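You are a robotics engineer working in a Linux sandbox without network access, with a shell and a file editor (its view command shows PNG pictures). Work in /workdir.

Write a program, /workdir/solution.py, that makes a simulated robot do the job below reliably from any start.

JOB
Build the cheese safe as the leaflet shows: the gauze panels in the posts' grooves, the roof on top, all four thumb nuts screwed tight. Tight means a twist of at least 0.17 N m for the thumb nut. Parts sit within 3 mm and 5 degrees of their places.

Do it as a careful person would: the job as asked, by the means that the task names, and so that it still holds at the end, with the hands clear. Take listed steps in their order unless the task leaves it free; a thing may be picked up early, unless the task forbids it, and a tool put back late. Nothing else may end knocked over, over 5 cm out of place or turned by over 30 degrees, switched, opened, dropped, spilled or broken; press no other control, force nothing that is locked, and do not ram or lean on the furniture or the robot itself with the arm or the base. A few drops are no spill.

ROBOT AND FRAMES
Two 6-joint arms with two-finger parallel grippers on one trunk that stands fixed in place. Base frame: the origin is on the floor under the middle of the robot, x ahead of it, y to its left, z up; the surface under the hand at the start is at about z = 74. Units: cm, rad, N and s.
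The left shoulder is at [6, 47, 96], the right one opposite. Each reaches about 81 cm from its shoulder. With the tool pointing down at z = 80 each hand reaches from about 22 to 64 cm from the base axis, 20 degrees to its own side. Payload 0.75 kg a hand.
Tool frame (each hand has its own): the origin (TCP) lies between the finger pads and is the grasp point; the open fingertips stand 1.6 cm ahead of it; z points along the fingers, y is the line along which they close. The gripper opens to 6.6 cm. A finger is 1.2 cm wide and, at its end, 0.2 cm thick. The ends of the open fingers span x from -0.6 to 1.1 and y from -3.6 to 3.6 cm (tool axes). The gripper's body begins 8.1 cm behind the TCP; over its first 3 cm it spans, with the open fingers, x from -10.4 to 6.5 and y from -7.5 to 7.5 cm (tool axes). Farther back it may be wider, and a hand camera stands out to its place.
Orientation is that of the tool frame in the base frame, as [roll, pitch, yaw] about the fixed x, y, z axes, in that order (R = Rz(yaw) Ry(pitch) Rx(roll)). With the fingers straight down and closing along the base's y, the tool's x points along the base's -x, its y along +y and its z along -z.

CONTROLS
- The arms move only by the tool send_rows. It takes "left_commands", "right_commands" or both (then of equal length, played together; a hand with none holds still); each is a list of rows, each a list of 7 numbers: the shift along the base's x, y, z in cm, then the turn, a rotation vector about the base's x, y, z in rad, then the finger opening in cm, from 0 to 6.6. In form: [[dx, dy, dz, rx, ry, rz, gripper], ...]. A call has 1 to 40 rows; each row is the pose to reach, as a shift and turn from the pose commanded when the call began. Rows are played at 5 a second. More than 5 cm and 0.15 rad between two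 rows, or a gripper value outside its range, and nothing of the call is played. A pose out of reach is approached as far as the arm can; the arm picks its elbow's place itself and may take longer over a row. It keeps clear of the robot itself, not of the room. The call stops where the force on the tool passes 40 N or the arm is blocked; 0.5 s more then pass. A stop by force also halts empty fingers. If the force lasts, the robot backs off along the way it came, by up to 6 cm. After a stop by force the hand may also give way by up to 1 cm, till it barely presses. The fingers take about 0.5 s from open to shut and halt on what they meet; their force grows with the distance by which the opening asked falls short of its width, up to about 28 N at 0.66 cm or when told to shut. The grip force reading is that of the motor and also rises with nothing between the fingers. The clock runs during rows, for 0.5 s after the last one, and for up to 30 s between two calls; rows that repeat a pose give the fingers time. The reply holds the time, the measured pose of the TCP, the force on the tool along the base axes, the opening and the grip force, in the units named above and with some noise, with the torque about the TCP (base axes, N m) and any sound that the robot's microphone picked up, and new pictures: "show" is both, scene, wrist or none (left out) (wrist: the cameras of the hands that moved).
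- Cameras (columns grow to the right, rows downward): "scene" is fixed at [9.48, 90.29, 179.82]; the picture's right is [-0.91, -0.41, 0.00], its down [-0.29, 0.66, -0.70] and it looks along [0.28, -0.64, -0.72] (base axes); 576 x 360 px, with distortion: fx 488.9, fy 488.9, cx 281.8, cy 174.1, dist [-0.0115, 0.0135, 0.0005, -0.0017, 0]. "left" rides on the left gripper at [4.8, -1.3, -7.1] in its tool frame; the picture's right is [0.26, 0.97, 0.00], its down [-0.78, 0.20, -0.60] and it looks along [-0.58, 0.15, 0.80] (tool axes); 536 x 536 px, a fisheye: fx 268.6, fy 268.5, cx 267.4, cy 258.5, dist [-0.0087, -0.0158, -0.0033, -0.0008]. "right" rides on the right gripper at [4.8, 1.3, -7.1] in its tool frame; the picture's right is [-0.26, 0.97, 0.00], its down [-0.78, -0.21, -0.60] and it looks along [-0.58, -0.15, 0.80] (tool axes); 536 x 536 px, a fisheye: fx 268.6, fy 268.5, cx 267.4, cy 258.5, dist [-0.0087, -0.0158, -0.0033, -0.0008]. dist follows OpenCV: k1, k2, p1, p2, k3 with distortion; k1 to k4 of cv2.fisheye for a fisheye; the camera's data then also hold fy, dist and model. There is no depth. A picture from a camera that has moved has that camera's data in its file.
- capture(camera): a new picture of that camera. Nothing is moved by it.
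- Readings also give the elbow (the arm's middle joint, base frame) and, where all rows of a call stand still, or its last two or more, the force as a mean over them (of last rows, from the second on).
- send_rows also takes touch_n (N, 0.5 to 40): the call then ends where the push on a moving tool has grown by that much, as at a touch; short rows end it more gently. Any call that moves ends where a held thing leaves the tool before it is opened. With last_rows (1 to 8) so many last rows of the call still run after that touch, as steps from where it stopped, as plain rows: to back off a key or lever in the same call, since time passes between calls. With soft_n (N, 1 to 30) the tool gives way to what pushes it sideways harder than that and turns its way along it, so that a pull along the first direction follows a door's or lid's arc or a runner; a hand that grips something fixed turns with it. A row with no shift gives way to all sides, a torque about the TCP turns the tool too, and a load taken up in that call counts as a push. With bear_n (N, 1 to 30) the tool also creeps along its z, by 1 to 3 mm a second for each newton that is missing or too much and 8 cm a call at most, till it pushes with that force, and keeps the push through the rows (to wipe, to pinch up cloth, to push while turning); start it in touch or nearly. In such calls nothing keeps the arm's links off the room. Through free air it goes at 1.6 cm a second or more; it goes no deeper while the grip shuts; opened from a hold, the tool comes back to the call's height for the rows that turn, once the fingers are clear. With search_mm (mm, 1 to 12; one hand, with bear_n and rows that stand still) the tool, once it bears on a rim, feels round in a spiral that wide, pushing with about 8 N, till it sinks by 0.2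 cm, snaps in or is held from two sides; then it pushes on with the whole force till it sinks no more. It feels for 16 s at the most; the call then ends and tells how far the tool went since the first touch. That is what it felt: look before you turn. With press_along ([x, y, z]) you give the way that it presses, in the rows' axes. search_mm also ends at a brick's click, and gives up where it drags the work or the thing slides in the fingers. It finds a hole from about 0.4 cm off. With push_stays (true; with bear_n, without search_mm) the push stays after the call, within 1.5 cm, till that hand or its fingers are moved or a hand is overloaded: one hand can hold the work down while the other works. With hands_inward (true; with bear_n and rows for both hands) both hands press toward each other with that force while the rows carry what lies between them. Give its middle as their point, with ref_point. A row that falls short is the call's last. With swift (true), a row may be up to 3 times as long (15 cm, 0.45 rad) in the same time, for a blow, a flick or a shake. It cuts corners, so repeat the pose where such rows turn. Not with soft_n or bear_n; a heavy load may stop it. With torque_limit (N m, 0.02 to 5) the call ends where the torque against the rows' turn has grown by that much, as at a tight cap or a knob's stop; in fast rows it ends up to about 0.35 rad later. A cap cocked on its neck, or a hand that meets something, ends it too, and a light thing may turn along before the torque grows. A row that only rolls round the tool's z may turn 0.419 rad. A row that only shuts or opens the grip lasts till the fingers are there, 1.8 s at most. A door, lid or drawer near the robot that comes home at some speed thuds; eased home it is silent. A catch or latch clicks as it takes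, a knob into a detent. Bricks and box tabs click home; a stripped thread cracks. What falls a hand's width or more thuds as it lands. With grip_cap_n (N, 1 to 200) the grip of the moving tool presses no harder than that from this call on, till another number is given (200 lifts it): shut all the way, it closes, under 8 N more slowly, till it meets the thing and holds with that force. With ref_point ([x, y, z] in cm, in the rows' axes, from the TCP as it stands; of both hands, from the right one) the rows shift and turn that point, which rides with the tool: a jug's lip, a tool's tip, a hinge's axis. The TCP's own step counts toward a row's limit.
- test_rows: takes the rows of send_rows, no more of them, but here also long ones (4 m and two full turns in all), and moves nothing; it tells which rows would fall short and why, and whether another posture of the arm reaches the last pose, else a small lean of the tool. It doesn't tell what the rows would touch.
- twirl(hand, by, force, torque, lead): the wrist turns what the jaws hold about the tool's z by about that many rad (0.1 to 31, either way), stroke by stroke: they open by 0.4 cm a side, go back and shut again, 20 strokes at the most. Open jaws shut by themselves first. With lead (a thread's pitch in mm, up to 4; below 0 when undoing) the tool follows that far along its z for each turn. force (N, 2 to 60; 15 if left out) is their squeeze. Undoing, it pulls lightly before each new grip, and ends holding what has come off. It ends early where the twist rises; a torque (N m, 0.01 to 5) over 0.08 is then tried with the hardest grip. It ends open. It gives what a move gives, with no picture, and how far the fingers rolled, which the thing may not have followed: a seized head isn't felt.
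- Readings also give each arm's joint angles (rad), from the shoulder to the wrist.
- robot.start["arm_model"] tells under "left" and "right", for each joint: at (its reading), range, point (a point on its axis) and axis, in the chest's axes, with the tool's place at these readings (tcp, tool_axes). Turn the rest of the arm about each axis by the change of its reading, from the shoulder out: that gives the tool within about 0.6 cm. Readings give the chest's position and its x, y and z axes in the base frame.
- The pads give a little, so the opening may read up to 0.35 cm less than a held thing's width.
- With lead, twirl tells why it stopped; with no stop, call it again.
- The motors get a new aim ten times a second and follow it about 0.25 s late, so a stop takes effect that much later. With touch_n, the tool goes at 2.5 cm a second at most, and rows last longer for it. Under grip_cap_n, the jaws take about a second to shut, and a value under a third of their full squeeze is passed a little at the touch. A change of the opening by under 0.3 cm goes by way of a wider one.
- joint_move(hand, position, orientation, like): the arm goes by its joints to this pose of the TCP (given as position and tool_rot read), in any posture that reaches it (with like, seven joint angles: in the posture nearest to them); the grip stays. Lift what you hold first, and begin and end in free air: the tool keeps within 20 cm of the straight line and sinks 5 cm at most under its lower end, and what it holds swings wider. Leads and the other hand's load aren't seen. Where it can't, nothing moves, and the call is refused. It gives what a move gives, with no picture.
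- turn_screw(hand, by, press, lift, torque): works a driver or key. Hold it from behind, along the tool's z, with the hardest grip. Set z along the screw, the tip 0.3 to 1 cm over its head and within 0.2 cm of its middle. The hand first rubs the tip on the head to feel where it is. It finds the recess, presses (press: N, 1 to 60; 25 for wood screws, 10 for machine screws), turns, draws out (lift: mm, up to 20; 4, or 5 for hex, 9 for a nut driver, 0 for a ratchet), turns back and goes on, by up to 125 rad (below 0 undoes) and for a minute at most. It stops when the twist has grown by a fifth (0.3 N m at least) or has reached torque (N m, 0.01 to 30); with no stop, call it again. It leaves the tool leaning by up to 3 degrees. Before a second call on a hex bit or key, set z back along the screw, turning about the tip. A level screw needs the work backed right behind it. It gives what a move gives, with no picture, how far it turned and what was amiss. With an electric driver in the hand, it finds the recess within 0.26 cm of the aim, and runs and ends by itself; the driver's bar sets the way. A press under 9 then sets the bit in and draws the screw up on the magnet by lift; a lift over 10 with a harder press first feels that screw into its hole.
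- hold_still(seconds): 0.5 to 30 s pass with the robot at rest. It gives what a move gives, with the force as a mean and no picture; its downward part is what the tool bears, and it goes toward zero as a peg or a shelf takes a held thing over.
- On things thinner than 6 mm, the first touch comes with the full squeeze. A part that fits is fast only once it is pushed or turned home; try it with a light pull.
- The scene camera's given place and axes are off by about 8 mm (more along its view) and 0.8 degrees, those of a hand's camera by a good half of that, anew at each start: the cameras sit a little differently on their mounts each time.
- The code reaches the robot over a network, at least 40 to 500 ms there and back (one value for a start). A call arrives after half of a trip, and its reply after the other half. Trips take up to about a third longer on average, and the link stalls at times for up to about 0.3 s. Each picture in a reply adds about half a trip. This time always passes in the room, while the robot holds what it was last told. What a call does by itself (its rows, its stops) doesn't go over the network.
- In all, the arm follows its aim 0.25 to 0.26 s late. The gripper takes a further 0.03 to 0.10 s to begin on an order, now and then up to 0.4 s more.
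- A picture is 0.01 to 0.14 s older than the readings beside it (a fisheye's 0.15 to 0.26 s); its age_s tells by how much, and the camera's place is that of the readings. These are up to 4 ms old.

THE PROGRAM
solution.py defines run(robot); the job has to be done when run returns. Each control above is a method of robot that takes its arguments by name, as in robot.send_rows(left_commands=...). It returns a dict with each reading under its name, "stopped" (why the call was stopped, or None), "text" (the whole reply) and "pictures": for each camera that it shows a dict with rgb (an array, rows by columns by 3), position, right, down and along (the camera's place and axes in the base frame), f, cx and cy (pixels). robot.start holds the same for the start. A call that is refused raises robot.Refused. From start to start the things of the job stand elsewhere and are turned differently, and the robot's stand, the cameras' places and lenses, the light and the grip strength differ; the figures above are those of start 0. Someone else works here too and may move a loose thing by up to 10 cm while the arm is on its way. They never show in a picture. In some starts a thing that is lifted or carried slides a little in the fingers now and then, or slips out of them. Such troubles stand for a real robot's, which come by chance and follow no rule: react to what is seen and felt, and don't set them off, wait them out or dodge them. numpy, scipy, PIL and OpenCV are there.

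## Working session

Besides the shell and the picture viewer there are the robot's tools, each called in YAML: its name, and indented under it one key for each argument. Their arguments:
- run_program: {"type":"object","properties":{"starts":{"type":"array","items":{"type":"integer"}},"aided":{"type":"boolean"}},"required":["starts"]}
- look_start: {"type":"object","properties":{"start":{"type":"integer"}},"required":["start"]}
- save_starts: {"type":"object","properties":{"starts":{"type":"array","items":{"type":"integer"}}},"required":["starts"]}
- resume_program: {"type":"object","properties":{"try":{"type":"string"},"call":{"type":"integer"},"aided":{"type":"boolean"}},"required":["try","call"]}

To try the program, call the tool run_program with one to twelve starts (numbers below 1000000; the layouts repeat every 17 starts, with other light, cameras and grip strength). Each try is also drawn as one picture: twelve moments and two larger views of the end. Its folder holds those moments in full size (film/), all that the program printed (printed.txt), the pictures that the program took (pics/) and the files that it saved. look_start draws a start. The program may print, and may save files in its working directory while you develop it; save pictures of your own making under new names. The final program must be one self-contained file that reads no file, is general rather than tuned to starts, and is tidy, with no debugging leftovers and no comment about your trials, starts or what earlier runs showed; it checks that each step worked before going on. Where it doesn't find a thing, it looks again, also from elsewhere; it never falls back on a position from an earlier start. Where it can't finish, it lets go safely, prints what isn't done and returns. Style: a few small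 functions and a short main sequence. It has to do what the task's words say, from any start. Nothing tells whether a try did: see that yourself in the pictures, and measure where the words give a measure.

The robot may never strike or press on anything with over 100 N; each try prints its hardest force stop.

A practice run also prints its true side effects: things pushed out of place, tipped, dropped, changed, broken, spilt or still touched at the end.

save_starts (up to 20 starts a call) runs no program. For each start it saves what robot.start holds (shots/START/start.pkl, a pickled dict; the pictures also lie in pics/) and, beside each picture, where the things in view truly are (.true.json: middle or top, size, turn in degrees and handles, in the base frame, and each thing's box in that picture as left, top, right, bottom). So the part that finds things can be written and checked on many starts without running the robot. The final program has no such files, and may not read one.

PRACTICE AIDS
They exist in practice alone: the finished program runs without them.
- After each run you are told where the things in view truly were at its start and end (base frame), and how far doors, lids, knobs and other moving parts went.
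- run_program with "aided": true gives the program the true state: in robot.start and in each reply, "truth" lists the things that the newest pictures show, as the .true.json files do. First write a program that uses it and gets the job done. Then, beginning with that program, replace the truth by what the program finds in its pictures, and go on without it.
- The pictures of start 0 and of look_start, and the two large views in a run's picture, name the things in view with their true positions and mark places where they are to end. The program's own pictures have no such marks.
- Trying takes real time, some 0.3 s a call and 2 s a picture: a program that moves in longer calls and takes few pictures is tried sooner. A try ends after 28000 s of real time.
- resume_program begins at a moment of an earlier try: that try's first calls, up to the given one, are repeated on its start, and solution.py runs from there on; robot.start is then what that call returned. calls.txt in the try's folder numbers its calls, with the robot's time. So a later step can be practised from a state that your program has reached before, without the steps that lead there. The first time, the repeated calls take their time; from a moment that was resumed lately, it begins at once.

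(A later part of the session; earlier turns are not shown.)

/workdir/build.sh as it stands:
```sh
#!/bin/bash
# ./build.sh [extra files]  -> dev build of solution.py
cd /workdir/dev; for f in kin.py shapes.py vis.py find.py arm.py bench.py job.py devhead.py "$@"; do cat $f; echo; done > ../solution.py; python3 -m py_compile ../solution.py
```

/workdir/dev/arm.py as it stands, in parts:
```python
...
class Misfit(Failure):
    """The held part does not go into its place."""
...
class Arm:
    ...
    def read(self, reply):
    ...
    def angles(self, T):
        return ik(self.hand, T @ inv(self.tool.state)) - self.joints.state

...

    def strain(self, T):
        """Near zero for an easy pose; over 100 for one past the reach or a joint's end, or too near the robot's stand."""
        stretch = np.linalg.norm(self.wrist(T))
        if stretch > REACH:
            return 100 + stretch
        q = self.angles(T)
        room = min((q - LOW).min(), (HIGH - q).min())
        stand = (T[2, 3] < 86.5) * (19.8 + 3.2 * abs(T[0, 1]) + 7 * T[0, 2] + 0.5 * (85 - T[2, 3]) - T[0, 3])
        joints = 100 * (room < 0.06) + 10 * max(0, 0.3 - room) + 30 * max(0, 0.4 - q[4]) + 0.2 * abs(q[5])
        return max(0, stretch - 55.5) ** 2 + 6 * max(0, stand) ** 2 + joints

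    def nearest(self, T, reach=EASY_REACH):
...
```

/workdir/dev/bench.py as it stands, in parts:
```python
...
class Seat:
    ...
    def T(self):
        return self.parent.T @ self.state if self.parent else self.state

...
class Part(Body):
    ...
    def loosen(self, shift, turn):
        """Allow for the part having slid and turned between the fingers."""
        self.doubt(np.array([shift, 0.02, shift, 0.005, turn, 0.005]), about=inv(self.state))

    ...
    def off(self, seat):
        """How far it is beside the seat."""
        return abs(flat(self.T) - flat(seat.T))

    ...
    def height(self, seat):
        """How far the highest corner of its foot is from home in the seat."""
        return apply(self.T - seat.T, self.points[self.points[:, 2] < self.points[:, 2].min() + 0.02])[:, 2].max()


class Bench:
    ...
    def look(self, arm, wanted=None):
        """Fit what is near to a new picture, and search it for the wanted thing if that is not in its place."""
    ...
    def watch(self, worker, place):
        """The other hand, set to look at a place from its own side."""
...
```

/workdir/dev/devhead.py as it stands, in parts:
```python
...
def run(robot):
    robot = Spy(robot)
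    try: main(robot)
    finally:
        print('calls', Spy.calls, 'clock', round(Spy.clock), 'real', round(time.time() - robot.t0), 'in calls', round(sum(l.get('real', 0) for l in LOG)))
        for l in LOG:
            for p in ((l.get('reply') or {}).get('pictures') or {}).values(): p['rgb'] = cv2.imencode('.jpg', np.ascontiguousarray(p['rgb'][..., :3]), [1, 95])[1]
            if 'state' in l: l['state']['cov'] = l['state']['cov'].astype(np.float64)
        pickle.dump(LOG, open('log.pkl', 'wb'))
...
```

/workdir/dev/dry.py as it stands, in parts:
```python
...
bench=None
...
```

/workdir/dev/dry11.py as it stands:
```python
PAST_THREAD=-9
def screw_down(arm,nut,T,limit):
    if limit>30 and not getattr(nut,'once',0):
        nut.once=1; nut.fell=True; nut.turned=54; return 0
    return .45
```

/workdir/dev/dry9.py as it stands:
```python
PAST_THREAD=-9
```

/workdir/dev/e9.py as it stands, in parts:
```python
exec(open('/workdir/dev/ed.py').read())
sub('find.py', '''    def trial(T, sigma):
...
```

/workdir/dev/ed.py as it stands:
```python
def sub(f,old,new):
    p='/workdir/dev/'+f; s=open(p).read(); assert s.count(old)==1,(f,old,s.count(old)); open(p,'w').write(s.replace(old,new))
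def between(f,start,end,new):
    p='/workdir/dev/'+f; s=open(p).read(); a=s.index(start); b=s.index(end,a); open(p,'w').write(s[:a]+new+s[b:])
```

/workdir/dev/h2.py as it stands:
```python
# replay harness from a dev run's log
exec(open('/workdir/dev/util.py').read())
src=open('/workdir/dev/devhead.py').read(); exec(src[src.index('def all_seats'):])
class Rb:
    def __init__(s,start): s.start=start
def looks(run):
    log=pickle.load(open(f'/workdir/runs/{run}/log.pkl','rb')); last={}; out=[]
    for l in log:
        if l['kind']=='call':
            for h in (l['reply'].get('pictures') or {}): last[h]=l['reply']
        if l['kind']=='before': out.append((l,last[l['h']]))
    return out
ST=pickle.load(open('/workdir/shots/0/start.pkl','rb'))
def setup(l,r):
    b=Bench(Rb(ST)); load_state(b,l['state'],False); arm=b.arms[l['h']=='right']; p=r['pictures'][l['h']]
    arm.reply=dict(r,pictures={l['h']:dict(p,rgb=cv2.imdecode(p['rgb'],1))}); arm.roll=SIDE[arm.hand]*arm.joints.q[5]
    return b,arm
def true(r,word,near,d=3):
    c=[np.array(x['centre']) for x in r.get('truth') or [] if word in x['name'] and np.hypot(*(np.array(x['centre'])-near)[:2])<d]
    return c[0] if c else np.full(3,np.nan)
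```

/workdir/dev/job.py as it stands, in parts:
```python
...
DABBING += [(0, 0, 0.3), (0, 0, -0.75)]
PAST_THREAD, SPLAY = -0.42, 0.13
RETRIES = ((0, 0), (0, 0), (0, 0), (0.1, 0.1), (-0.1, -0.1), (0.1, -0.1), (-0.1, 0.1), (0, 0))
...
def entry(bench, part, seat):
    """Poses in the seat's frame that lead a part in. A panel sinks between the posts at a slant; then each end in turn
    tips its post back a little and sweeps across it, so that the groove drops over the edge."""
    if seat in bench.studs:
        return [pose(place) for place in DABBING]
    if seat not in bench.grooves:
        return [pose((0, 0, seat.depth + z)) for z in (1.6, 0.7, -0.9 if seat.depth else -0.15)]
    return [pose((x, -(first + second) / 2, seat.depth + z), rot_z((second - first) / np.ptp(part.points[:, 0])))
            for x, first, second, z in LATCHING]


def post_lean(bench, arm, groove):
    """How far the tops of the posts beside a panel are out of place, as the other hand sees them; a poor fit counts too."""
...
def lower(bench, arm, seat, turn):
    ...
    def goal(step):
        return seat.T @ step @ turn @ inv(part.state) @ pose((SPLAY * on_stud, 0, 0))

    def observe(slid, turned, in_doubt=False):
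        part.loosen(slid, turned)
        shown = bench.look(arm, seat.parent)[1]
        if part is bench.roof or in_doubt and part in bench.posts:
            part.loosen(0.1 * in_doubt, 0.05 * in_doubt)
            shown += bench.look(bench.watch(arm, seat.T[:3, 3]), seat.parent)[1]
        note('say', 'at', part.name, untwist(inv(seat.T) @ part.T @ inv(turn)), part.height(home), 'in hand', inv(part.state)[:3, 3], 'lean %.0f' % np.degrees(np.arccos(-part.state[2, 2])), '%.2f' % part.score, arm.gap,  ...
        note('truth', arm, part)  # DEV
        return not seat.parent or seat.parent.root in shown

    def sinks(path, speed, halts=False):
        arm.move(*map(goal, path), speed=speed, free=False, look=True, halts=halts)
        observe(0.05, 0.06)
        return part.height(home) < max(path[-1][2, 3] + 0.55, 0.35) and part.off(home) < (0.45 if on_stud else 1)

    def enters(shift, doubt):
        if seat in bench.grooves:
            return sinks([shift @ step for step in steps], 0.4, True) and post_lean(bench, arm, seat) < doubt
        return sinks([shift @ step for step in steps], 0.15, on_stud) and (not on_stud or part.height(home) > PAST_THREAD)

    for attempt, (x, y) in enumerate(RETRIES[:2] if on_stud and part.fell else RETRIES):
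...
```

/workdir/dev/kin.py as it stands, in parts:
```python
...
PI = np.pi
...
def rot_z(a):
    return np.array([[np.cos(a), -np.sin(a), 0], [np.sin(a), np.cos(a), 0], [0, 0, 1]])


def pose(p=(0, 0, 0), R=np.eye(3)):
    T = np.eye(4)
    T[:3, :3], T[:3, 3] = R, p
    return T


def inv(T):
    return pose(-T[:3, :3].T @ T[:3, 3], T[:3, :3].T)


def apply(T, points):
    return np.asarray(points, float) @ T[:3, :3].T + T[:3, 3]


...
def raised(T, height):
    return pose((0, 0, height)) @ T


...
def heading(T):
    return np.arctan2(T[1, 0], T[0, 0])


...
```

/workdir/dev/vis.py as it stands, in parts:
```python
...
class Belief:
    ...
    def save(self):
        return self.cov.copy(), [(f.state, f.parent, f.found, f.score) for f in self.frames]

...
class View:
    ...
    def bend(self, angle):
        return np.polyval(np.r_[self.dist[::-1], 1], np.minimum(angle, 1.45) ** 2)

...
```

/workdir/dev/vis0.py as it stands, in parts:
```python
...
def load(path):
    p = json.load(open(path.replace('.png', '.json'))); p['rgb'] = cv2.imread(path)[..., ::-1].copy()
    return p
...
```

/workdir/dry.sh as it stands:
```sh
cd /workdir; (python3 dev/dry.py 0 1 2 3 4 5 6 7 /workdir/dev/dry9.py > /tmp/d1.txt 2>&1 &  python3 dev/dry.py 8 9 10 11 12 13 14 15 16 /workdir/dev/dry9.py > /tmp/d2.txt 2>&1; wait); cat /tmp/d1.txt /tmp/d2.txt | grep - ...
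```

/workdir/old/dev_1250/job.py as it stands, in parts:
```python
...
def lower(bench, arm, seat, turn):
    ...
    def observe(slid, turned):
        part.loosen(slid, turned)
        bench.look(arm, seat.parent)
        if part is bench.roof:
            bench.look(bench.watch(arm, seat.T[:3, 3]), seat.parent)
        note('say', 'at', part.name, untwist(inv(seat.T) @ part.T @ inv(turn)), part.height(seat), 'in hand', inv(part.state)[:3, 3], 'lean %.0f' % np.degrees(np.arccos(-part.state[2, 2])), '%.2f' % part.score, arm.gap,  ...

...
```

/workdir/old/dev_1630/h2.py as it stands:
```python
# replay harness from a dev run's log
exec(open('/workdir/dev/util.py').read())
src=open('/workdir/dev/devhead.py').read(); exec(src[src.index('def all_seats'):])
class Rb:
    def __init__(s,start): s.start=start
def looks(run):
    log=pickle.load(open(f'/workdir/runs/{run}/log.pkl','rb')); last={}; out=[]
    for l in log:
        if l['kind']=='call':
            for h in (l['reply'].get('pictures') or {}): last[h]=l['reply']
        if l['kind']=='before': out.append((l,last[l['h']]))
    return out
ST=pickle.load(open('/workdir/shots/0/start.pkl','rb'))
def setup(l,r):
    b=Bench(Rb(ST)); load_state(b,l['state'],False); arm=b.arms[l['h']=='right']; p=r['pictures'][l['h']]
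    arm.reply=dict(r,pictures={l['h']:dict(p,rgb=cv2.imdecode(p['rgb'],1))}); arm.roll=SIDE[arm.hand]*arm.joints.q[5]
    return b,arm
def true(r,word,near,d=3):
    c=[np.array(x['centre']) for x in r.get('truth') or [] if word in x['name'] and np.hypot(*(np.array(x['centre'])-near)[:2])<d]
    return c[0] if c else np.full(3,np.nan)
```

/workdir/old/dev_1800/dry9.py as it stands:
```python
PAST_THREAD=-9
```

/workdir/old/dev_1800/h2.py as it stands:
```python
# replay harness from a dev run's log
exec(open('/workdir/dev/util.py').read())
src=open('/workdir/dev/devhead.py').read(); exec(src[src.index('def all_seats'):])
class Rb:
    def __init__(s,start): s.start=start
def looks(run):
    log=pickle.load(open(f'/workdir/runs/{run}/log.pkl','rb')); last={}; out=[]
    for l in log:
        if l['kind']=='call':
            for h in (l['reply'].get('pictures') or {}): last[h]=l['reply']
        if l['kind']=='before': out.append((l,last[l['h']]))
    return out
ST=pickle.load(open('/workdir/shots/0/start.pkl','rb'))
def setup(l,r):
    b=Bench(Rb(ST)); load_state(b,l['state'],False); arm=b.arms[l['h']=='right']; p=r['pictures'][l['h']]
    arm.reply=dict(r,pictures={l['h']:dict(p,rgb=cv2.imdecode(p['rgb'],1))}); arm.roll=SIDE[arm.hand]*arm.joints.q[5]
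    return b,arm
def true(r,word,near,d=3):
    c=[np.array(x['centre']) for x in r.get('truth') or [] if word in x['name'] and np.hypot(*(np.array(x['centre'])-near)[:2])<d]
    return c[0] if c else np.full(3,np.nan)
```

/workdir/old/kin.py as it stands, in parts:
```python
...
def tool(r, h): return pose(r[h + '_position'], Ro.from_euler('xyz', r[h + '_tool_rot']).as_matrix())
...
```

```bash
cd /workdir && cat > dev/e10.py <<'EOF'
exec(open('/workdir/dev/ed.py').read())
sub('arm.py', '''    def strain(self, T):
        """Near zero for an easy pose; over 100 for one past the reach or a joint's end, or too near the robot's stand."""
''', '''    def bend(self, T):
        """How far the wrist is bent forward. When it comes straight, it flips over."""
        q = self.angles(T)
        return q[4] * (abs(q[3]) < 1.7)

    def strain(self, T):
        """Near zero for an easy pose; over 100 for one past the reach or a joint's end, or too near the robot's stand."""
''')
sub('arm.py', '''        joints = 100 * (room < 0.06) + 10 * max(0, 0.3 - room) + 30 * max(0, 0.4 - q[4]) + 0.2 * abs(q[5])
        return max(0, stretch - 55.5) ** 2 + 6 * max(0, stand) ** 2 + joints
''', '''        joints = 10 * max(0, 0.3 - room) + 40 * max(0, q[2] - 2.6) + 30 * max(0, 0.4 - q[4]) + 0.2 * abs(q[5])
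        return max(0, stretch - 55.5) ** 2 + 6 * max(0, stand) ** 2 + joints + 100 * (room < 0.06 or self.bend(T) < 0.18)
''')
sub('job.py', '''        return seat.T @ step @ turn @ inv(part.state) @ pose((SPLAY * on_stud, 0, 0))
''', '''        T = seat.T @ step @ turn @ inv(part.state) @ pose((SPLAY * on_stud, 0, 0))
        if arm.bend(T) < 0.1:
            raise Misfit('the %s has swung too far in the fingers' % part.name)
        return T
''')
sub('job.py', '''        part.loosen(slid, turned)
        shown = bench.look(arm, seat.parent)[1]
        if part is bench.roof or in_doubt and part in bench.posts:
            part.loosen(0.1 * in_doubt, 0.05 * in_doubt)
            shown += bench.look(bench.watch(arm, seat.T[:3, 3]), seat.parent)[1]
''', '''        part.loosen(slid, turned)
        shown = bench.look(arm, seat.parent)[1]
        if part is bench.roof or in_doubt and part in bench.posts:
            part.loosen(0.1 * in_doubt, 0.05 * in_doubt)
            shown += bench.look(bench.watch(arm, seat.T[:3, 3]), seat.parent)[1]
            if part in bench.posts:
                return observe(0.1, 0.1)
''')
EOF
python3 dev/e10.py; grep -n "def ik" -A22 dev/kin.py
cat > dev/t51.py <<'EOF'
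exec(open('/workdir/dev/h2.py').read()); np.set_printoptions(precision=2,suppress=True)
for run in [d.split('/')[-2] for d in sorted(glob.glob('/workdir/runs/0[34]*/log.pkl')) if '/030' not in d and '/031' not in d and '/032' not in d and '/033' not in d]:
    L=looks(run)
    for (l0,r0),(l1,r1) in zip(L,L[1:]):
        if l0['h']==l1['h']: continue
        held=l1['state']['arms'][l0['h']=='right'][3]
        if held is None: continue
        b,w=setup(l1,r1); arm=b.arms[l0['h']=='right']; p=arm.held
        if p.name!='post': continue
        f=lambda:'(%s %.0f %.2f)'%(inv(p.state)[:3,3],np.degrees(np.arccos(-p.state[2,2])),p.score)
        a=f(); b.look(w,b.base); c=f()
        pic=r0['pictures'][l0['h']]; arm.reply=dict(r0,pictures={l0['h']:dict(pic,rgb=cv2.imdecode(pic['rgb'],1))})
        p.loosen(.1,.1); b.look(arm,b.base); print(run,l1['call'],a,c,f())
EOF
time python3 dev/t51.py
```

```text
93:def ik(hand, T):
94-    """Elbow-up, wrist-down joint angles for a tool pose; the arm is stretched where it is out of reach."""
95-    s, wrist = SIDE[hand], T[:3, 3] - HAND * T[:3, 2] - shoulder(hand)
96-    upper, crook = np.linalg.norm(UPPER_ARM), np.arctan2(UPPER_ARM[0], UPPER_ARM[2])
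97-    bend = np.arccos(np.clip((wrist @ wrist - upper ** 2 - FOREARM ** 2) / (2 * upper * FOREARM), -1, 1))
98-    waist = np.arctan2(wrist[1], wrist[0])
99-    lift = np.arctan2(np.hypot(*wrist[:2]), wrist[2]) - np.arctan2(FOREARM * np.sin(bend), upper + FOREARM * np.cos(bend))
100-    W = (rot_z(waist) @ rot_y(lift + bend)).T @ T[:3, :3]
101-    return np.array([s * waist, lift - crook, bend + crook, s * np.arctan2(W[1, 2], W[0, 2]),
102-                     np.arccos(np.clip(W[2, 2], -1, 1)), s * np.arctan2(W[2, 1], -W[2, 0])])
103-
104-
105-def read_tool(reply, hand):
106-    return pose(reply[hand + '_position'], Rotation.from_euler('xyz', reply[hand + '_tool_rot']).as_matrix())
107-
108-
035_start102 72 ([-0.03  0.17  8.69] 38 0.00) ([-0.03  0.2   8.69] 38 0.55) ([-0.03  0.18  8.68] 38 0.57)
035_start102 75 ([-0.04  0.14  8.65] 40 0.00) ([-0.04  0.15  8.66] 39 0.53) ([-0.04  0.15  8.65] 40 0.56)
035_start114 54 ([-0.01  0.17  8.52] 13 0.00) ([-0.01  0.21  8.51] 14 0.64) ([0.01 0.1  8.56] 14 0.54)
035_start114 57 ([-0.02  0.18  8.49] 17 0.00) ([-0.02  0.16  8.48] 17 0.52) ([-0.02  0.18  8.48] 17 0.55)
035_start117 83 ([-0.04  0.32  8.64] 28 0.00) ([-0.04  0.3   8.63] 27 0.39) ([-0.03  0.32  8.64] 28 0.59)
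035_start71 53 ([-0.01  0.26  8.58] 4 0.00) ([-0.01  0.28  8.59] 2 0.50) ([-0.02  0.28  8.57] 4 0.43)
035_start72 45 ([ 0.05 -0.04  8.49] 17 0.00) ([0.04 0.03 8.47] 17 0.40) ([ 0.05 -0.02  8.49] 17 0.51)
035_start72 48 ([0.04 0.13 8.55] 15 0.00) ([0.04 0.14 8.57] 20 0.44) ([0.04 0.14 8.58] 17 0.46)
035_start72 51 ([0.02 0.12 8.48] 19 0.00) ([0.02 0.11 8.51] 22 0.41) ([0.03 0.07 8.49] 20 0.52)
035_start72 54 ([-0.    0.16  8.45] 20 0.00) ([-0.    0.18  8.46] 24 0.45) ([-0.02  0.2   8.46] 20 0.44)
035_start72 57 ([0.02 0.07 8.92] 24 0.00) ([0.03 0.03 8.95] 26 0.48) ([0.02 0.06 8.92] 23 0.61)
035_start72 61 ([0.03 0.01 8.97] 27 0.00) ([ 0.04 -0.05  8.99] 25 0.48) ([0.03 0.01 8.97] 27 0.38)
035_start72 64 ([ 0.05 -0.11  9.43] 29 0.00) ([ 0.05 -0.11  9.44] 30 0.64) ([ 0.05 -0.11  9.43] 29 0.74)
035_start72 70 ([ 0.06 -0.12  9.42] 33 0.00) ([ 0.06 -0.08  9.42] 33 0.38) ([ 0.05 -0.08  9.4 ] 33 0.54)
035_start72 92 ([-0.02  0.38  8.84] 14 0.00) ([-0.02  0.37  8.84] 14 0.46) ([-0.02  0.38  8.84] 14 0.59)
036_start104 29 ([-0.24  0.02  8.68] 15 0.00) ([-0.24  0.03  8.64] 15 0.50) ([-0.23  0.02  8.68] 15 0.65)
036_start109 77 ([-0.01  0.25  8.65] 13 0.00) ([-0.01  0.27  8.65] 13 0.73) ([-0.    0.24  8.65] 13 0.63)
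036_start111 30 ([-0.11  0.03  8.6 ] 14 0.00) ([-0.17  0.01  8.56] 13 0.34) ([-0.11  0.03  8.6 ] 14 0.55)
036_start111 33 ([-0.08  0.04  8.57] 15 0.00) ([-0.13  0.03  8.53] 15 0.42) ([-0.06  0.04  8.57] 15 0.55)
036_start115 67 ([-0.    0.16  8.69] 18 0.00) ([-0.    0.16  8.69] 18 0.00) ([-0.    0.16  8.69] 18 0.46)
036_start115 70 ([-0.    0.09  8.64] 22 0.00) ([-0.    0.09  8.64] 22 0.00) ([-0.    0.09  8.62] 21 0.44)
036_start120 36 ([0.33 0.06 8.5 ] 3 0.00) ([0.31 0.06 8.5 ] 2 0.57) ([0.33 0.06 8.49] 3 0.48)
036_start73 74 ([0.01 0.07 8.5 ] 42 0.00) ([0.01 0.13 8.51] 41 0.46) ([0.01 0.08 8.54] 44 0.51)
036_start73 77 ([0.02 0.03 8.42] 43 0.00) ([0.02 0.11 8.43] 43 0.38) ([0.02 0.08 8.42] 43 0.60)
036_start73 80 ([ 0.02 -0.01  8.4 ] 47 0.00) ([0.02 0.06 8.41] 45 0.52) ([0.02 0.   8.4 ] 46 0.63)
036_start73 83 ([0.02 0.   8.33] 48 0.00) ([0.02 0.07 8.33] 47 0.39) ([0.01 0.08 8.32] 47 0.73)
037_start122 56 ([-0.03  0.13  8.54] 5 0.00) ([-0.03  0.13  8.54] 3 0.52) ([-0.02  0.13  8.53] 4 0.61)
037_start122 59 ([-0.03  0.08  8.53] 6 0.00) ([-0.03  0.07  8.53] 4 0.52) ([-0.02  0.06  8.54] 6 0.63)
037_start124 81 ([-0.04  0.33  8.78] 33 0.00) ([-0.03  0.3   8.78] 30 0.42) ([-0.04  0.33  8.78] 33 0.76)
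037_start124 84 ([-0.05  0.34  8.75] 35 0.00) ([-0.04  0.3   8.76] 36 0.60) ([-0.04  0.32  8.75] 35 0.78)
037_start124 87 ([-0.03  0.41  8.64] 36 0.00) ([-0.02  0.35  8.6 ] 35 0.63) ([-0.03  0.4   8.65] 36 0.79)
037_start125 75 ([-0.03  0.19  8.64] 40 0.00) ([-0.03  0.15  8.63] 39 0.55) ([-0.02  0.16  8.6 ] 38 0.57)
037_start125 78 ([-0.04  0.17  8.61] 41 0.00) ([-0.04  0.11  8.61] 40 0.56) ([-0.04  0.17  8.61] 41 0.49)
037_start130 50 ([-0.24  0.01  8.47] 13 0.00) ([-0.25  0.01  8.45] 13 0.41) ([-0.19  0.02  8.49] 14 0.57)
037_start130 53 ([-0.15  0.02  8.45] 17 0.00) ([-0.16  0.02  8.45] 18 0.38) ([-0.12  0.03  8.47] 17 0.57)
037_start131 36 ([0.34 0.   8.61] 3 0.00) ([0.35 0.   8.62] 1 0.50) ([0.37 0.01 8.57] 3 0.53)
037_start131 39 ([0.34 0.01 8.61] 4 0.00) ([0.33 0.01 8.62] 2 0.46) ([0.36 0.02 8.58] 5 0.54)
037_start131 42 ([0.35 0.06 8.55] 6 0.00) ([0.32 0.06 8.59] 2 0.62) ([0.3  0.03 8.58] 5 0.61)
037_start131 45 ([0.32 0.06 8.54] 6 0.00) ([0.27 0.06 8.56] 3 0.58) ([0.32 0.06 8.54] 7 0.54)
037_start134 77 ([-0.05  0.28  8.66] 29 0.00) ([-0.05  0.28  8.66] 29 0.00) ([-0.05  0.28  8.66] 29 0.56)
037_start134 80 ([-0.06  0.24  8.61] 32 0.00) ([-0.06  0.24  8.61] 32 0.00) ([-0.06  0.24  8.61] 32 0.59)
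037_start134 83 ([-0.05  0.19  8.59] 35 0.00) ([-0.05  0.19  8.59] 35 0.00) ([-0.05  0.19  8.59] 35 0.53)
037_start134 86 ([-0.04  0.15  8.56] 38 0.00) ([-0.04  0.33 10.33] 44 0.41) ([-0.04  0.1   9.75] 39 0.33)
037_start134 89 ([-0.04  0.11  8.53] 40 0.00) ([-0.04  0.17 10.3 ] 47 0.35) ([-0.04  0.04  9.8 ] 42 0.35)
037_start134 92 ([-0.04  0.06  8.42] 41 0.00) ([-0.04  0.06  8.42] 41 0.00) ([-0.04  0.07  8.42] 41 0.53)
037_start134 114 ([-0.01  0.16  8.61] 27 0.00) ([-0.01  0.14  8.61] 27 0.46) ([-0.01  0.15  8.6 ] 26 0.58)
037_start136 54 ([ 0.14 -0.02  8.53] 13 0.00) ([ 0.2  -0.02  8.52] 13 0.57) ([ 0.2  -0.01  8.5 ] 12 0.57)
037_start136 57 ([0.2  0.   8.46] 14 0.00) ([ 0.21 -0.    8.45] 14 0.48) ([0.21 0.   8.45] 13 0.49)
037_start136 70 ([ 0.31 -0.01  8.63] 24 0.00) ([ 0.32 -0.01  8.65] 24 0.55) ([ 0.3  -0.01  8.62] 23 0.66)
039_start141 73 ([0.01 0.1  8.73] 37 0.00) ([0.   0.17 8.74] 38 0.51) ([0.01 0.11 8.73] 37 0.81)
039_start141 76 ([0.   0.07 8.7 ] 40 0.00) ([0.01 0.05 8.67] 40 0.61) ([0.02 0.04 8.71] 40 0.66)
039_start141 89 ([-0.02  0.12  8.42] 37 0.00) ([-0.01  0.15  8.41] 38 0.34) ([-0.02  0.13  8.4 ] 37 0.49)
039_start142 75 ([-0.01  0.13  8.62] 40 0.00) ([-0.01  0.16  8.62] 40 0.61) ([-0.02  0.14  8.62] 40 0.48)
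039_start142 78 ([0.01 0.01 8.64] 44 0.00) ([0.01 0.02 8.64] 43 0.57) ([ 0.02 -0.01  8.64] 45 0.55)
039_start143 44 ([ 0.07 -0.   10.7 ] 6 0.00) ([ 0.04 -0.   10.7 ] 3 0.51) ([ 0.07  0.   10.69] 6 0.45)
039_start143 47 ([ 0.09  0.02 10.58] 6 0.00) ([ 0.09  0.02 10.59] 5 0.41) ([ 0.07  0.02 10.59] 9 0.49)
039_start143 50 ([ 0.07  0.03 10.57] 9 0.00) ([ 0.06  0.03 10.57] 6 0.43) ([ 0.06  0.04 10.56] 9 0.41)
039_start143 53 ([ 0.06  0.03 10.47] 9 0.00) ([ 0.05  0.03 10.49] 6 0.55) ([ 0.06  0.03 10.47] 9 0.47)
039_start143 56 ([ 0.05  0.04 10.43] 10 0.00) ([ 0.04  0.04 10.43] 8 0.49) ([ 0.05  0.04 10.43] 10 0.48)
039_start143 59 ([ 0.04  0.03 10.41] 11 0.00) ([ 0.03  0.03 10.41] 9 0.48) ([ 0.04  0.03 10.4 ] 11 0.48)
039_start143 62 ([ 0.03  0.04 10.37] 12 0.00) ([ 0.02  0.04 10.37] 10 0.50) ([ 0.03  0.03 10.37] 12 0.48)
039_start147 37 ([0.02 0.02 8.94] 15 0.00) ([-0.03  0.02  8.86] 14 0.44) ([0.02 0.03 8.95] 15 0.70)
039_start147 68 ([-0.01  0.36  8.63] 2 0.00) ([-0.01  0.38  8.62] 2 0.43) ([-0.01  0.36  8.63] 1 0.65)
039_start149 50 ([0.05 0.1  8.64] 1 0.00) ([0.05 0.1  8.61] 1 0.58) ([0.05 0.11 8.64] 1 0.51)
039_start149 72 ([-0.04  0.24  8.55] 19 0.00) ([-0.04  0.22  8.56] 16 0.47) ([-0.04  0.23  8.54] 19 0.48)
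039_start153 65 ([0.28 0.01 8.6 ] 27 0.00) ([0.28 0.01 8.6 ] 26 0.38) ([0.29 0.01 8.6 ] 27 0.54)
040_start159 59 ([0.02 0.19 8.43] 12 0.00) ([0.01 0.22 8.37] 14 0.61) ([0.   0.29 8.41] 14 0.50)
040_start159 81 ([-0.03  0.21  8.68] 39 0.00) ([-0.03  0.21  8.68] 38 0.57) ([-0.03  0.19  8.67] 39 0.48)
040_start166 68 ([-0.03  0.24  8.62] 18 0.00) ([-0.03  0.24  8.62] 18 0.00) ([-0.02  0.16  8.59] 17 0.62)
040_start170 73 ([0.01 0.17 8.54] 29 0.00) ([0.01 0.38 8.53] 37 0.46) ([-0.01  0.24  8.56] 31 0.46)
040_start170 76 ([0.02 0.13 8.52] 31 0.00) ([0.02 0.13 8.52] 31 0.00) ([0.   0.17 8.51] 31 0.46)
040_start170 80 ([0.01 0.08 8.49] 34 0.00) ([ 0.   -0.16 10.32] 29 0.37) ([ 0.   -0.17 10.32] 29 0.00)
040_start170 84 ([ 0.01 -0.01  8.46] 41 0.00) ([ 0.03 -0.21 10.18] 36 0.40) ([ 0.01 -0.07 10.02] 42 0.31)
040_start170 88 ([ 0.01 -0.27 11.82] 43 0.00) ([ 0.01 -0.27 11.82] 43 0.00) ([ 0.01 -0.27 11.82] 43 0.00)
040_start170 91 ([ 0.    0.   12.54] 48 0.00) ([ 0.   -0.33 14.62] 51 0.38) ([ 0.   -0.33 14.6 ] 51 0.00)
real	1m47.182s
user	1m42.595s
sys	0m2.362s
```

```bash
cd /workdir && bash dry.sh | sed 's/np.float64//; s/([-0-9, ce]*) //g; s/| t[0-9]* c[0-9]* v[0-9]*//; s/ [0-9]*s$//' > /tmp/dry_new.txt; diff /tmp/dry_old.txt /tmp/dry_new.txt | cut -c1-220; (python3 dev/dry.py 0 1 2 3 4 5 6 7 /workdir/dev/dry11.py > /tmp/a.txt 2>&1 & python3 dev/dry.py 8 9 10 11 12 13 14 15 16 /workdir/dev/dry11.py > /tmp/b.txt 2>&1; wait); cat /tmp/a.txt /tmp/b.txt | grep -v "nut is tight\|note(\|Warning" | awk '{s=$1; for(i=2;i<=NF;i++) if ($i ~ /nu[LR](47|137)/) {split($i,a,":"); s=s " " substr($i,3,1) a[2]}; if ($0 ~ /Stopped|Error/) s=$0; print s, $(NF-5),$(NF-4),$(NF-3),$(NF-2),$(NF-1)}'
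```

```text
12c12
< 11 nuR15:2 slideR0.00:1 poL12:2 poL0:1 poL0:1 poL0:0 paL10:2 paL10:6 paL0:1 paL0:1 roR20:4 nuR40*:50 nuL0:19 nuR15*:24 nuL0:8 nuR0:9 nuR15*:24 nuL0:8  ((1.2), 'hand right c119 None')
---
> 11 nuR15:2 slideR0.00:1 poL12:2 poL0:1 poL0:1 poL0:0 paL10:2 paL0:12 paL0:1 paL0:1 roR20:4 nuR40*:50 nuL0:19 nuR15*:24 nuL0:8 nuR0:9 nuR15*:24 nuL0:8  ((1.2), 'hand right c119 None')
0 R15 R13 L15 L13 L15 L13 R21 R13 (np.float64(1.1), 'hand right c112 nut')
1 L15 L13 R15 R13 R15 R13 L19 L13 (np.float64(0.8), 'hand left c342 nut')
2 R15 R13 L14 L13 L19 L13 R21 R13 (np.float64(0.9), 'hand left c296 None')
3 L15 L13 R51 L13 L15 L13 L15 L13 (np.float64(0.4), 'hand right c255 None')
4 R15 R13 L15 L13 L17 L18 L15 L13 (np.float64(0.9), 'hand left c14 None')
5 R14 R13 L14 L13 L14 L13 L15 L13 (np.float64(0.8), 'hand left c56 post')
6 R15 R13 L14 L13 L15 L13 L15 L13 (np.float64(0.3), 'hand left c86 panel')
7 R17 R13 R23 R13 L23 R18 L21 R14 (np.float64(0.8), 'hand left c333 nut')
8 R15 R13 L22 L19 L21 R19 R15 R13 (np.float64(0.5), 'hand left c254 nut')
9 L15 L13 R15 R13 L18 L18 L15 L13 (np.float64(0.5), 'hand right c266 nut')
10 L15 L13 R15 R13 R15 R13 L15 L13 (np.float64(1.2), 'hand left c343 nut')
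11 L15 L13 R15 R13 R15 R13 L35 L13 (np.float64(0.6), 'hand left c354 None')
12 R14 R13 L15 L13 L18 L13 R14 R13 (np.float64(0.9), 'hand left c12 None')
13 R15 R13 L15 L13 L21 R19 R15 R13 (np.float64(0.6), 'hand left c300 None')
14 R15 R13 L15 L13 L14 L13 R15 R13 (np.float64(0.1), 'hand right c349 None')
15 R14 R13 L14 L14 L14 L14 L15 L14 (np.float64(1.0), 'hand left c78 None')
16 L15 L13 L15 L13 L15 L13 L15 L13 (np.float64(1.8), 'hand right c105 None')
```

```bash
cd /workdir && cat > dev/t52.py <<'EOF'
exec(open('/workdir/dev/h2.py').read()); np.set_printoptions(precision=2,suppress=True,linewidth=200)
from multiprocessing import Pool
def one(run):
    out=[]
    for l,r in looks(run):
        held=l['state']['arms'][l['h']=='right'][3]
        if held is None: continue
        b,arm=setup(l,r); p=arm.held
        if p.name!='post': continue
        s=min(b.sockets,key=p.off)
        if p.off(s)>2: continue
        b.look(arm,b.base)
        tb=[x for x in r.get('truth') or [] if 'base' in x['name']]; c=apply(p.T,(0,0,5.05)); tp=[x for x in r.get('truth') or [] if 'corner post' in x['name'] and np.linalg.norm((np.array(x['centre'])-c)[:2])<3]
        y=arm.tool.T[:3,1]*(1,1,0); y/=np.linalg.norm(y); A=np.array([np.cross(y,(0,0,-1)),y,(0,0,1)])
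        foot=A@(apply(p.T,(0,0,-1.3))-s.T[:3,3]); tilt=A@p.T[:3,2]
        e=np.full(3,np.nan); tt=np.nan
        if tb and tp:
            Tb=pose(np.array(tb[0]['centre'])+(0,0,1),rot_z(np.radians(tb[0]['yaw'])))
            if np.cos(heading(Tb)-heading(b.base.T))<0: Tb=Tb@pose(R=rot_z(PI))
            e=A@(apply(b.base.T@inv(Tb),np.array(tp[0]['centre']))-c); tt=tp[0]['tilt']
        out.append([int(run[1:3]),int(run[9:]),l['call'],l['h']=='right',np.degrees(np.arccos(-p.state[2,2])),*foot,*np.degrees(tilt[:2]),*e,tt,p.score,np.degrees(heading(p.T@inv(s.T)))])
    return out
runs=[d.split('/')[-2] for d in sorted(glob.glob('/workdir/runs/03[5679]*/log.pkl')+glob.glob('/workdir/runs/040*/log.pkl')) if '170' not in d]
with Pool(2) as p: A=np.concatenate([np.array(o,float) for o in p.map(one,runs) if o])
np.save('/tmp/posts.npy',A)
EOF
time python3 dev/t52.py; cat > dev/t53.py <<'EOF'
import numpy as np; np.set_printoptions(precision=2,suppress=True,linewidth=200)
A=np.load('/tmp/posts.npy')
hov=np.flatnonzero((A[:-1,7]>1.0)&(A[1:,7]<0.8)&(A[1:,1]==A[:-1,1])); H,C=A[hov],A[hov+1]; ok=C[:,7]<-0.35
print(len(H),'attempts, ok',ok.mean())
for lo,hi in ((0,8),(8,20),(20,32),(32,60)):
    m=(H[:,4]>=lo)&(H[:,4]<hi); print('lean',lo,m.sum(),'ok %.2f'%ok[m].mean(),'hover err',np.nanmedian(H[m,10:13],0),np.nanstd(H[m,10:13],0),'| miss foot',C[m&~ok,5:7].mean(0),C[m&~ok,5:7].std(0),'err',np.nanmedian(C[m&~ok,10:12],0),'| in foot',C[m&ok,5:7].mean(0),C[m&ok,5:7].std(0))
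print('miss heights',np.histogram(C[~ok,7],np.arange(-.4,.81,.1))[0])
for r in C[~ok][-45:]: print('%d %d c%d %s lean %.0f'%(r[0],r[1],r[2],'LR'[int(r[3])],r[4]),r[5:8],'tilt',r[8:10].round(0),r[13],'err',r[10:12],'yaw %.0f'%((r[15]+45)%90-45))
EOF
python3 dev/t53.py; grep -n "^POST\b" -A8 dev/shapes.py; grep -n "^BASE" -A5 dev/shapes.py
```

```text
270 attempts, ok 0.7592592592592593
lean 0 112 ok 0.89 hover err [-0.02 -0.01 -0.  ] [0.1  0.08 0.06] | miss foot [ 0.12 -0.11] [0.23 0.16] err [-0.1   0.02] | in foot [ 0.16 -0.  ] [0.22 0.05]
lean 8 76 ok 0.70 hover err [ 0.01  0.   -0.01] [0.32 0.92 0.2 ] | miss foot [ 0.23 -0.08] [0.42 0.15] err [-0.04  0.04] | in foot [ 0.08 -0.01] [0.22 0.05]
lean 20 46 ok 0.80 hover err [-0.02  0.01 -0.04] [0.09 0.06 0.19] | miss foot [-0.05  0.08] [0.24 0.21] err [-0.06  0.03] | in foot [0.05 0.  ] [0.12 0.04]
lean 32 36 ok 0.42 hover err [-0.04 -0.01 -0.04] [0.07 0.07 0.05] | miss foot [ 0.06 -0.07] [0.29 0.13] err [-0.11 -0.  ] | in foot [ 0.11 -0.02] [0.1  0.05]
miss heights [ 1  2 22 20 18  1  0  1  0  0  0  0]
36 73 c75 L lean 45 [ 0.29 -0.22 -0.18] tilt [-3.  0.] 1.0 err [-0.12 -0.01] yaw -0
36 73 c78 L lean 47 [ 0.39 -0.15 -0.22] tilt [-4.  0.] 1.0 err [-0.1 -0. ] yaw -0
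36 73 c81 L lean 50 [ 0.22 -0.26 -0.03] tilt [-4. -0.] 1.0 err [-0.15  0.02] yaw -1
37 122 c54 L lean 5 [ 0.04 -0.28 -0.  ] tilt [-3.  0.] 1.0 err [-0.21 -0.02] yaw -0
37 122 c57 L lean 6 [0.06 0.01 0.04] tilt [-3. -0.] 1.0 err [-0.16 -0.05] yaw 0
37 124 c79 L lean 34 [-0.45  0.   -0.01] tilt [2. 0.] 3.0 err [-0.04 -0.05] yaw 0
37 124 c82 L lean 35 [0.68 0.19 0.02] tilt [-4. -0.] 5.0 err [-0.11 -0.06] yaw 1
37 124 c85 L lean 36 [-0.15  0.17 -0.09] tilt [ 0. -0.] 0.0 err [-0.01 -0.1 ] yaw 1
37 125 c73 L lean 39 [ 0.16 -0.16 -0.11] tilt [-3.  0.] 2.0 err [-0.05 -0.1 ] yaw -0
37 125 c76 L lean 42 [ 0.21 -0.13 -0.14] tilt [-3.  0.] 1.0 err [-0.02 -0.05] yaw -0
37 130 c48 L lean 12 [-0.05  0.17 -0.04] tilt [-0.  0.] 2.0 err [ 0.17 -0.06] yaw 0
37 130 c51 L lean 16 [ 0.47  0.02 -0.02] tilt [-5.  0.] 6.0 err [0.07 0.02] yaw -0
37 131 c34 L lean 3 [ 0.45 -0.17 -0.16] tilt [-3.  0.] 0.0 err [-0.21 -0.02] yaw 0
37 131 c37 L lean 5 [ 0.55 -0.11 -0.18] tilt [-3.  0.] 1.0 err [-0.29  0.02] yaw 0
37 131 c40 L lean 2 [-0.22 -0.18 -0.02] tilt [-0.  0.] 2.0 err [-0.04  0.24] yaw -0
37 131 c43 L lean 7 [0.37 0.12 0.05] tilt [-4. -0.] 2.0 err [-0.28  0.12] yaw -0
37 134 c75 L lean 30 [-0.03 -0.03  0.09] tilt [-2. -0.] 1.0 err [-0.16  0.05] yaw -0
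37 134 c78 L lean 32 [-0.14 -0.02  0.08] tilt [-2. -0.] 1.0 err [-0.12  0.05] yaw -0
37 134 c81 L lean 35 [-0.2  -0.1   0.05] tilt [-1. -0.] 0.0 err [-0.11  0.1 ] yaw -0
37 134 c84 L lean 36 [-0.54 -0.05  0.07] tilt [ 0. -0.] 0.0 err [0.01 0.  ] yaw -0
37 134 c87 L lean 40 [-0.01  0.07  0.03] tilt [-1. -0.] 1.0 err [-0.19  0.1 ] yaw -1
37 134 c90 L lean 43 [ 0.19 -0.23 -0.06] tilt [-2. -0.] 0.0 err [-0.16  0.05] yaw -0
37 134 c112 L lean 28 [ 0.27 -0.14 -0.13] tilt [-3.  0.] 1.0 err [-0.2   0.05] yaw -0
37 136 c52 L lean 14 [ 0.18 -0.09 -0.3 ] tilt [-2.  0.] 0.0 err [-0.05 -0.09] yaw -0
37 136 c55 L lean 14 [-0.14 -0.1  -0.21] tilt [-1. -0.] 0.0 err [-0.03 -0.03] yaw -1
37 136 c68 L lean 24 [ 0.18  0.12 -0.15] tilt [-0.  0.] 0.0 err [-0.06 -0.07] yaw 0
39 141 c71 L lean 38 [-0.07  0.08 -0.15] tilt [-1.  0.] 1.0 err [0.02 0.04] yaw 0
39 141 c74 L lean 39 [-0.15  0.15 -0.05] tilt [-0. -0.] 1.0 err [-0.04 -0.  ] yaw 1
39 141 c87 L lean 39 [ 0.16 -0.16 -0.15] tilt [-3.  0.] 2.0 err [-0.17  0.05] yaw 0
39 142 c73 L lean 41 [ 0.14 -0.19 -0.11] tilt [-3.  0.] 2.0 err [-0.18  0.07] yaw -1
39 142 c76 L lean 46 [ 0.47 -0.15 -0.18] tilt [-5.  0.] 2.0 err [-0.19  0.09] yaw -0
39 143 c45 L lean 5 [ 0.02 -0.37 -0.1 ] tilt [-1.  1.] 3.0 err [-0.02  0.31] yaw -0
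39 143 c48 L lean 6 [-0.03 -0.13 -0.01] tilt [-0.  0.] 3.0 err [-0.04  0.21] yaw -0
39 143 c51 L lean 16 [ 1.72 -0.29  0.16] tilt [-10.   1.] 3.0 err [-0.92  0.32] yaw -0
39 143 c54 L lean 7 [-0.3  -0.43  0.01] tilt [0. 1.] 2.0 err [0.1  0.25] yaw -0
39 143 c57 L lean 12 [ 0.58 -0.24  0.04] tilt [-4.  0.] 2.0 err [-0.35  0.23] yaw -0
39 143 c60 L lean 13 [ 0.9  -0.08  0.07] tilt [-4.  0.] 2.0 err [-0.42  0.18] yaw -1
39 147 c35 L lean 15 [ 0.23  0.11 -0.02] tilt [-2.  1.] 2.0 err [ 0.07 -0.04] yaw 0
39 147 c66 L lean 3 [ 0.06 -0.09 -0.15] tilt [-2.  0.] 1.0 err [-0.05 -0.02] yaw -0
39 149 c48 L lean 1 [-0.14  0.26 -0.15] tilt [ 1. -0.] 1.0 err [-0.01  0.02] yaw 0
39 149 c70 L lean 19 [ 0.16 -0.17  0.06] tilt [-3.  0.] 1.0 err [-0.36  0.15] yaw -0
39 153 c63 L lean 28 [ 0.27 -0.16 -0.19] tilt [-3.  0.] 1.0 err [-0.24  0.  ] yaw -0
40 159 c57 L lean 12 [-0.02 -0.06 -0.1 ] tilt [ 0. -0.] 0.0 err [ 0.14 -0.04] yaw -0
40 159 c79 L lean 39 [-0.14 -0.15 -0.02] tilt [-1. -0.] 1.0 err [-0.11  0.  ] yaw -0
40 166 c66 L lean 18 [ 0.08 -0.11  0.  ] tilt [-3.  0.] 2.0 err [-0.29  0.12] yaw -0
61:POST = [box(x, y, (0, POST_HEIGHT), 'post') for x, y in (((-1.2, 0.6), (-1.2, 0.6)), ((0.36, 1.2), (0.36, 1.2)),
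62-                                                          ((0.6, 1.2), (-1.2, -0.36)), ((-1.2, -0.36), (0.6, 1.2)))]
63:POST += [box(1.6, 1.6, (-1.3, 0), 'post'), disc(0, 0, 0.6, (POST_HEIGHT, POST_HEIGHT + STUD_HEIGHT), 'brass', 8)]
64-ROOF = [box(21.4, 17.4, (0, ROOF_THICKNESS), 'wood'), box(6.6, 1.8, (ROOF_THICKNESS, 3.8), 'handle', ())]
65-ROOF += [disc(x, y, 0.9, (0.4, ROOF_THICKNESS + 0.005), 'hole') for x, y in CORNERS]
66-NUT = [solid([p for z, width in ((0, 2.18), (0.13, 2.38), (1.07, 2.38), (NUT_HEIGHT, 2.18)) for p in ring(0, 0, z, width, 16)], 'knurl'),
67-       disc(0, 0, 2.2, (-0.005, NUT_HEIGHT + 0.005), 'brass', 16), disc(0, 0, 0.62, (-0.01, NUT_HEIGHT + 0.01), 'hole')]
68-ON_RIM = pose((-NUT_HEIGHT / 2, 0, 1.15), rot_y(PI / 2))
69-POST_HOLDER, PANEL_HOLDER = [box(22, 5.6, (-2, 0), 'pale')], [box(18.4, 18.4, (-2.2, 0), 'pale')]
70-POST_SLOTS, PANEL_SLOTS = (-8.25, -2.75, 2.75, 8.25), ((-7.2, 11.7), (-2.4, 15.7), (2.4, 11.7), (7.2, 15.7))
71-
59:BASE = [box(21.4, 17.4, (-2, 0), 'wood'), box(13.6, 9.6, (-0.3, 0.005), 'slate')]
60:BASE += [box(span(x, 1.68), span(y, 1.68), (-0.3, 0.005), 'hole') for x, y in CORNERS]
61-POST = [box(x, y, (0, POST_HEIGHT), 'post') for x, y in (((-1.2, 0.6), (-1.2, 0.6)), ((0.36, 1.2), (0.36, 1.2)),
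62-                                                          ((0.6, 1.2), (-1.2, -0.36)), ((-1.2, -0.36), (0.6, 1.2)))]
63-POST += [box(1.6, 1.6, (-1.3, 0), 'post'), disc(0, 0, 0.6, (POST_HEIGHT, POST_HEIGHT + STUD_HEIGHT), 'brass', 8)]
64-ROOF = [box(21.4, 17.4, (0, ROOF_THICKNESS), 'wood'), box(6.6, 1.8, (ROOF_THICKNESS, 3.8), 'handle', ())]
65-ROOF += [disc(x, y, 0.9, (0.4, ROOF_THICKNESS + 0.005), 'hole') for x, y in CORNERS]
real	3m15.312s
user	6m5.228s
sys	0m7.465s
```

```bash
cd /workdir && cat > dev/e11.py <<'EOF'
exec(open('/workdir/dev/ed.py').read())
sub('job.py', '''        if part is bench.roof or in_doubt and part in bench.posts:
''', '''        if part is bench.roof:
''')
sub('job.py', '''            if part in bench.posts:
                return observe(0.1, 0.1)
''', '')
sub('job.py', '''PAST_THREAD, SPLAY =''', '''# A tenon has little play in its socket, so it circles as it comes down on the rim.
CIRCLING = [(0, 0, 1.6), (0, 0, 0.4)] + [(*0.22 * rot_z(k * PI / 2)[:2, 0], -0.1 - 0.07 * k) for k in range(8)] + [(0, 0, -0.9)]
PAST_THREAD, SPLAY =''')
sub('job.py', '''    if seat not in bench.grooves:
        return [pose((0, 0, seat.depth + z))''', '''    if part in bench.posts:
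        return [raised(pose(place), seat.depth) for place in CIRCLING]
    if seat not in bench.grooves:
        return [pose((0, 0, seat.depth + z))''')
sub('job.py', '''        if seat in bench.grooves:
            return sinks([shift @ step for step in steps], 0.4, True) and post_lean(bench, arm, seat) < doubt
        return sinks([shift @ step for step in steps], 0.15, on_stud) and (not on_stud or part.height(home) > PAST_THREAD)
''', '''        path = [shift @ step for step in steps]
        if seat in bench.grooves:
            return sinks(path, 0.4, True) and post_lean(bench, arm, seat) < doubt
        return sinks(path, 0.15, on_stud or part in bench.posts) and (not on_stud or part.height(home) > PAST_THREAD)
''')
EOF
cp dev/job.py old/job_1850.py; python3 dev/e11.py; cat > dev/x13.py <<'EOF'
set_panels = set_roof = set_nuts = lambda bench: None
EOF
./build.sh x13.py && python3 dev/dry.py 0 5 /workdir/dev/dry9.py 2>&1 | grep -v "tight\|note(\|Warn" | cut -c1-250
```

```text
0 (39,14,78 c66 e30) slideL0.00:5 (39,14,78 c64 e30) poL12:4 poL12:4 poL24:5 poL36:11 paL0:1 paL0:1 paL0:1 paL0:1 roR40:23 nuR40*:51 nuL0:20 nuR30*:29 nuL0:8 nuR30*:30 nuL0:8 nuR30*:29 nuL0:8 | t688 c233 v107 (np.float64(1.1), 'hand right c116 nut') 
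5 (34,5,82 c77 e26) slideR0.00:1 (34,5,82 c81 e26) poL24*:23 poR0:1 poL24*:23 poL0:1 poL36:18 poL36:29 paL20:7 paL10:2 paL0:1 paL0:1 roR20:3 nuR40*:44 nuR0:8 nuR30*:29 nuL0:8 nuR0*:23 nuL0:8 nuR0*:23 nuL0:8 | t747 c253 v115 (np.float64(0.8), 'hand le
```

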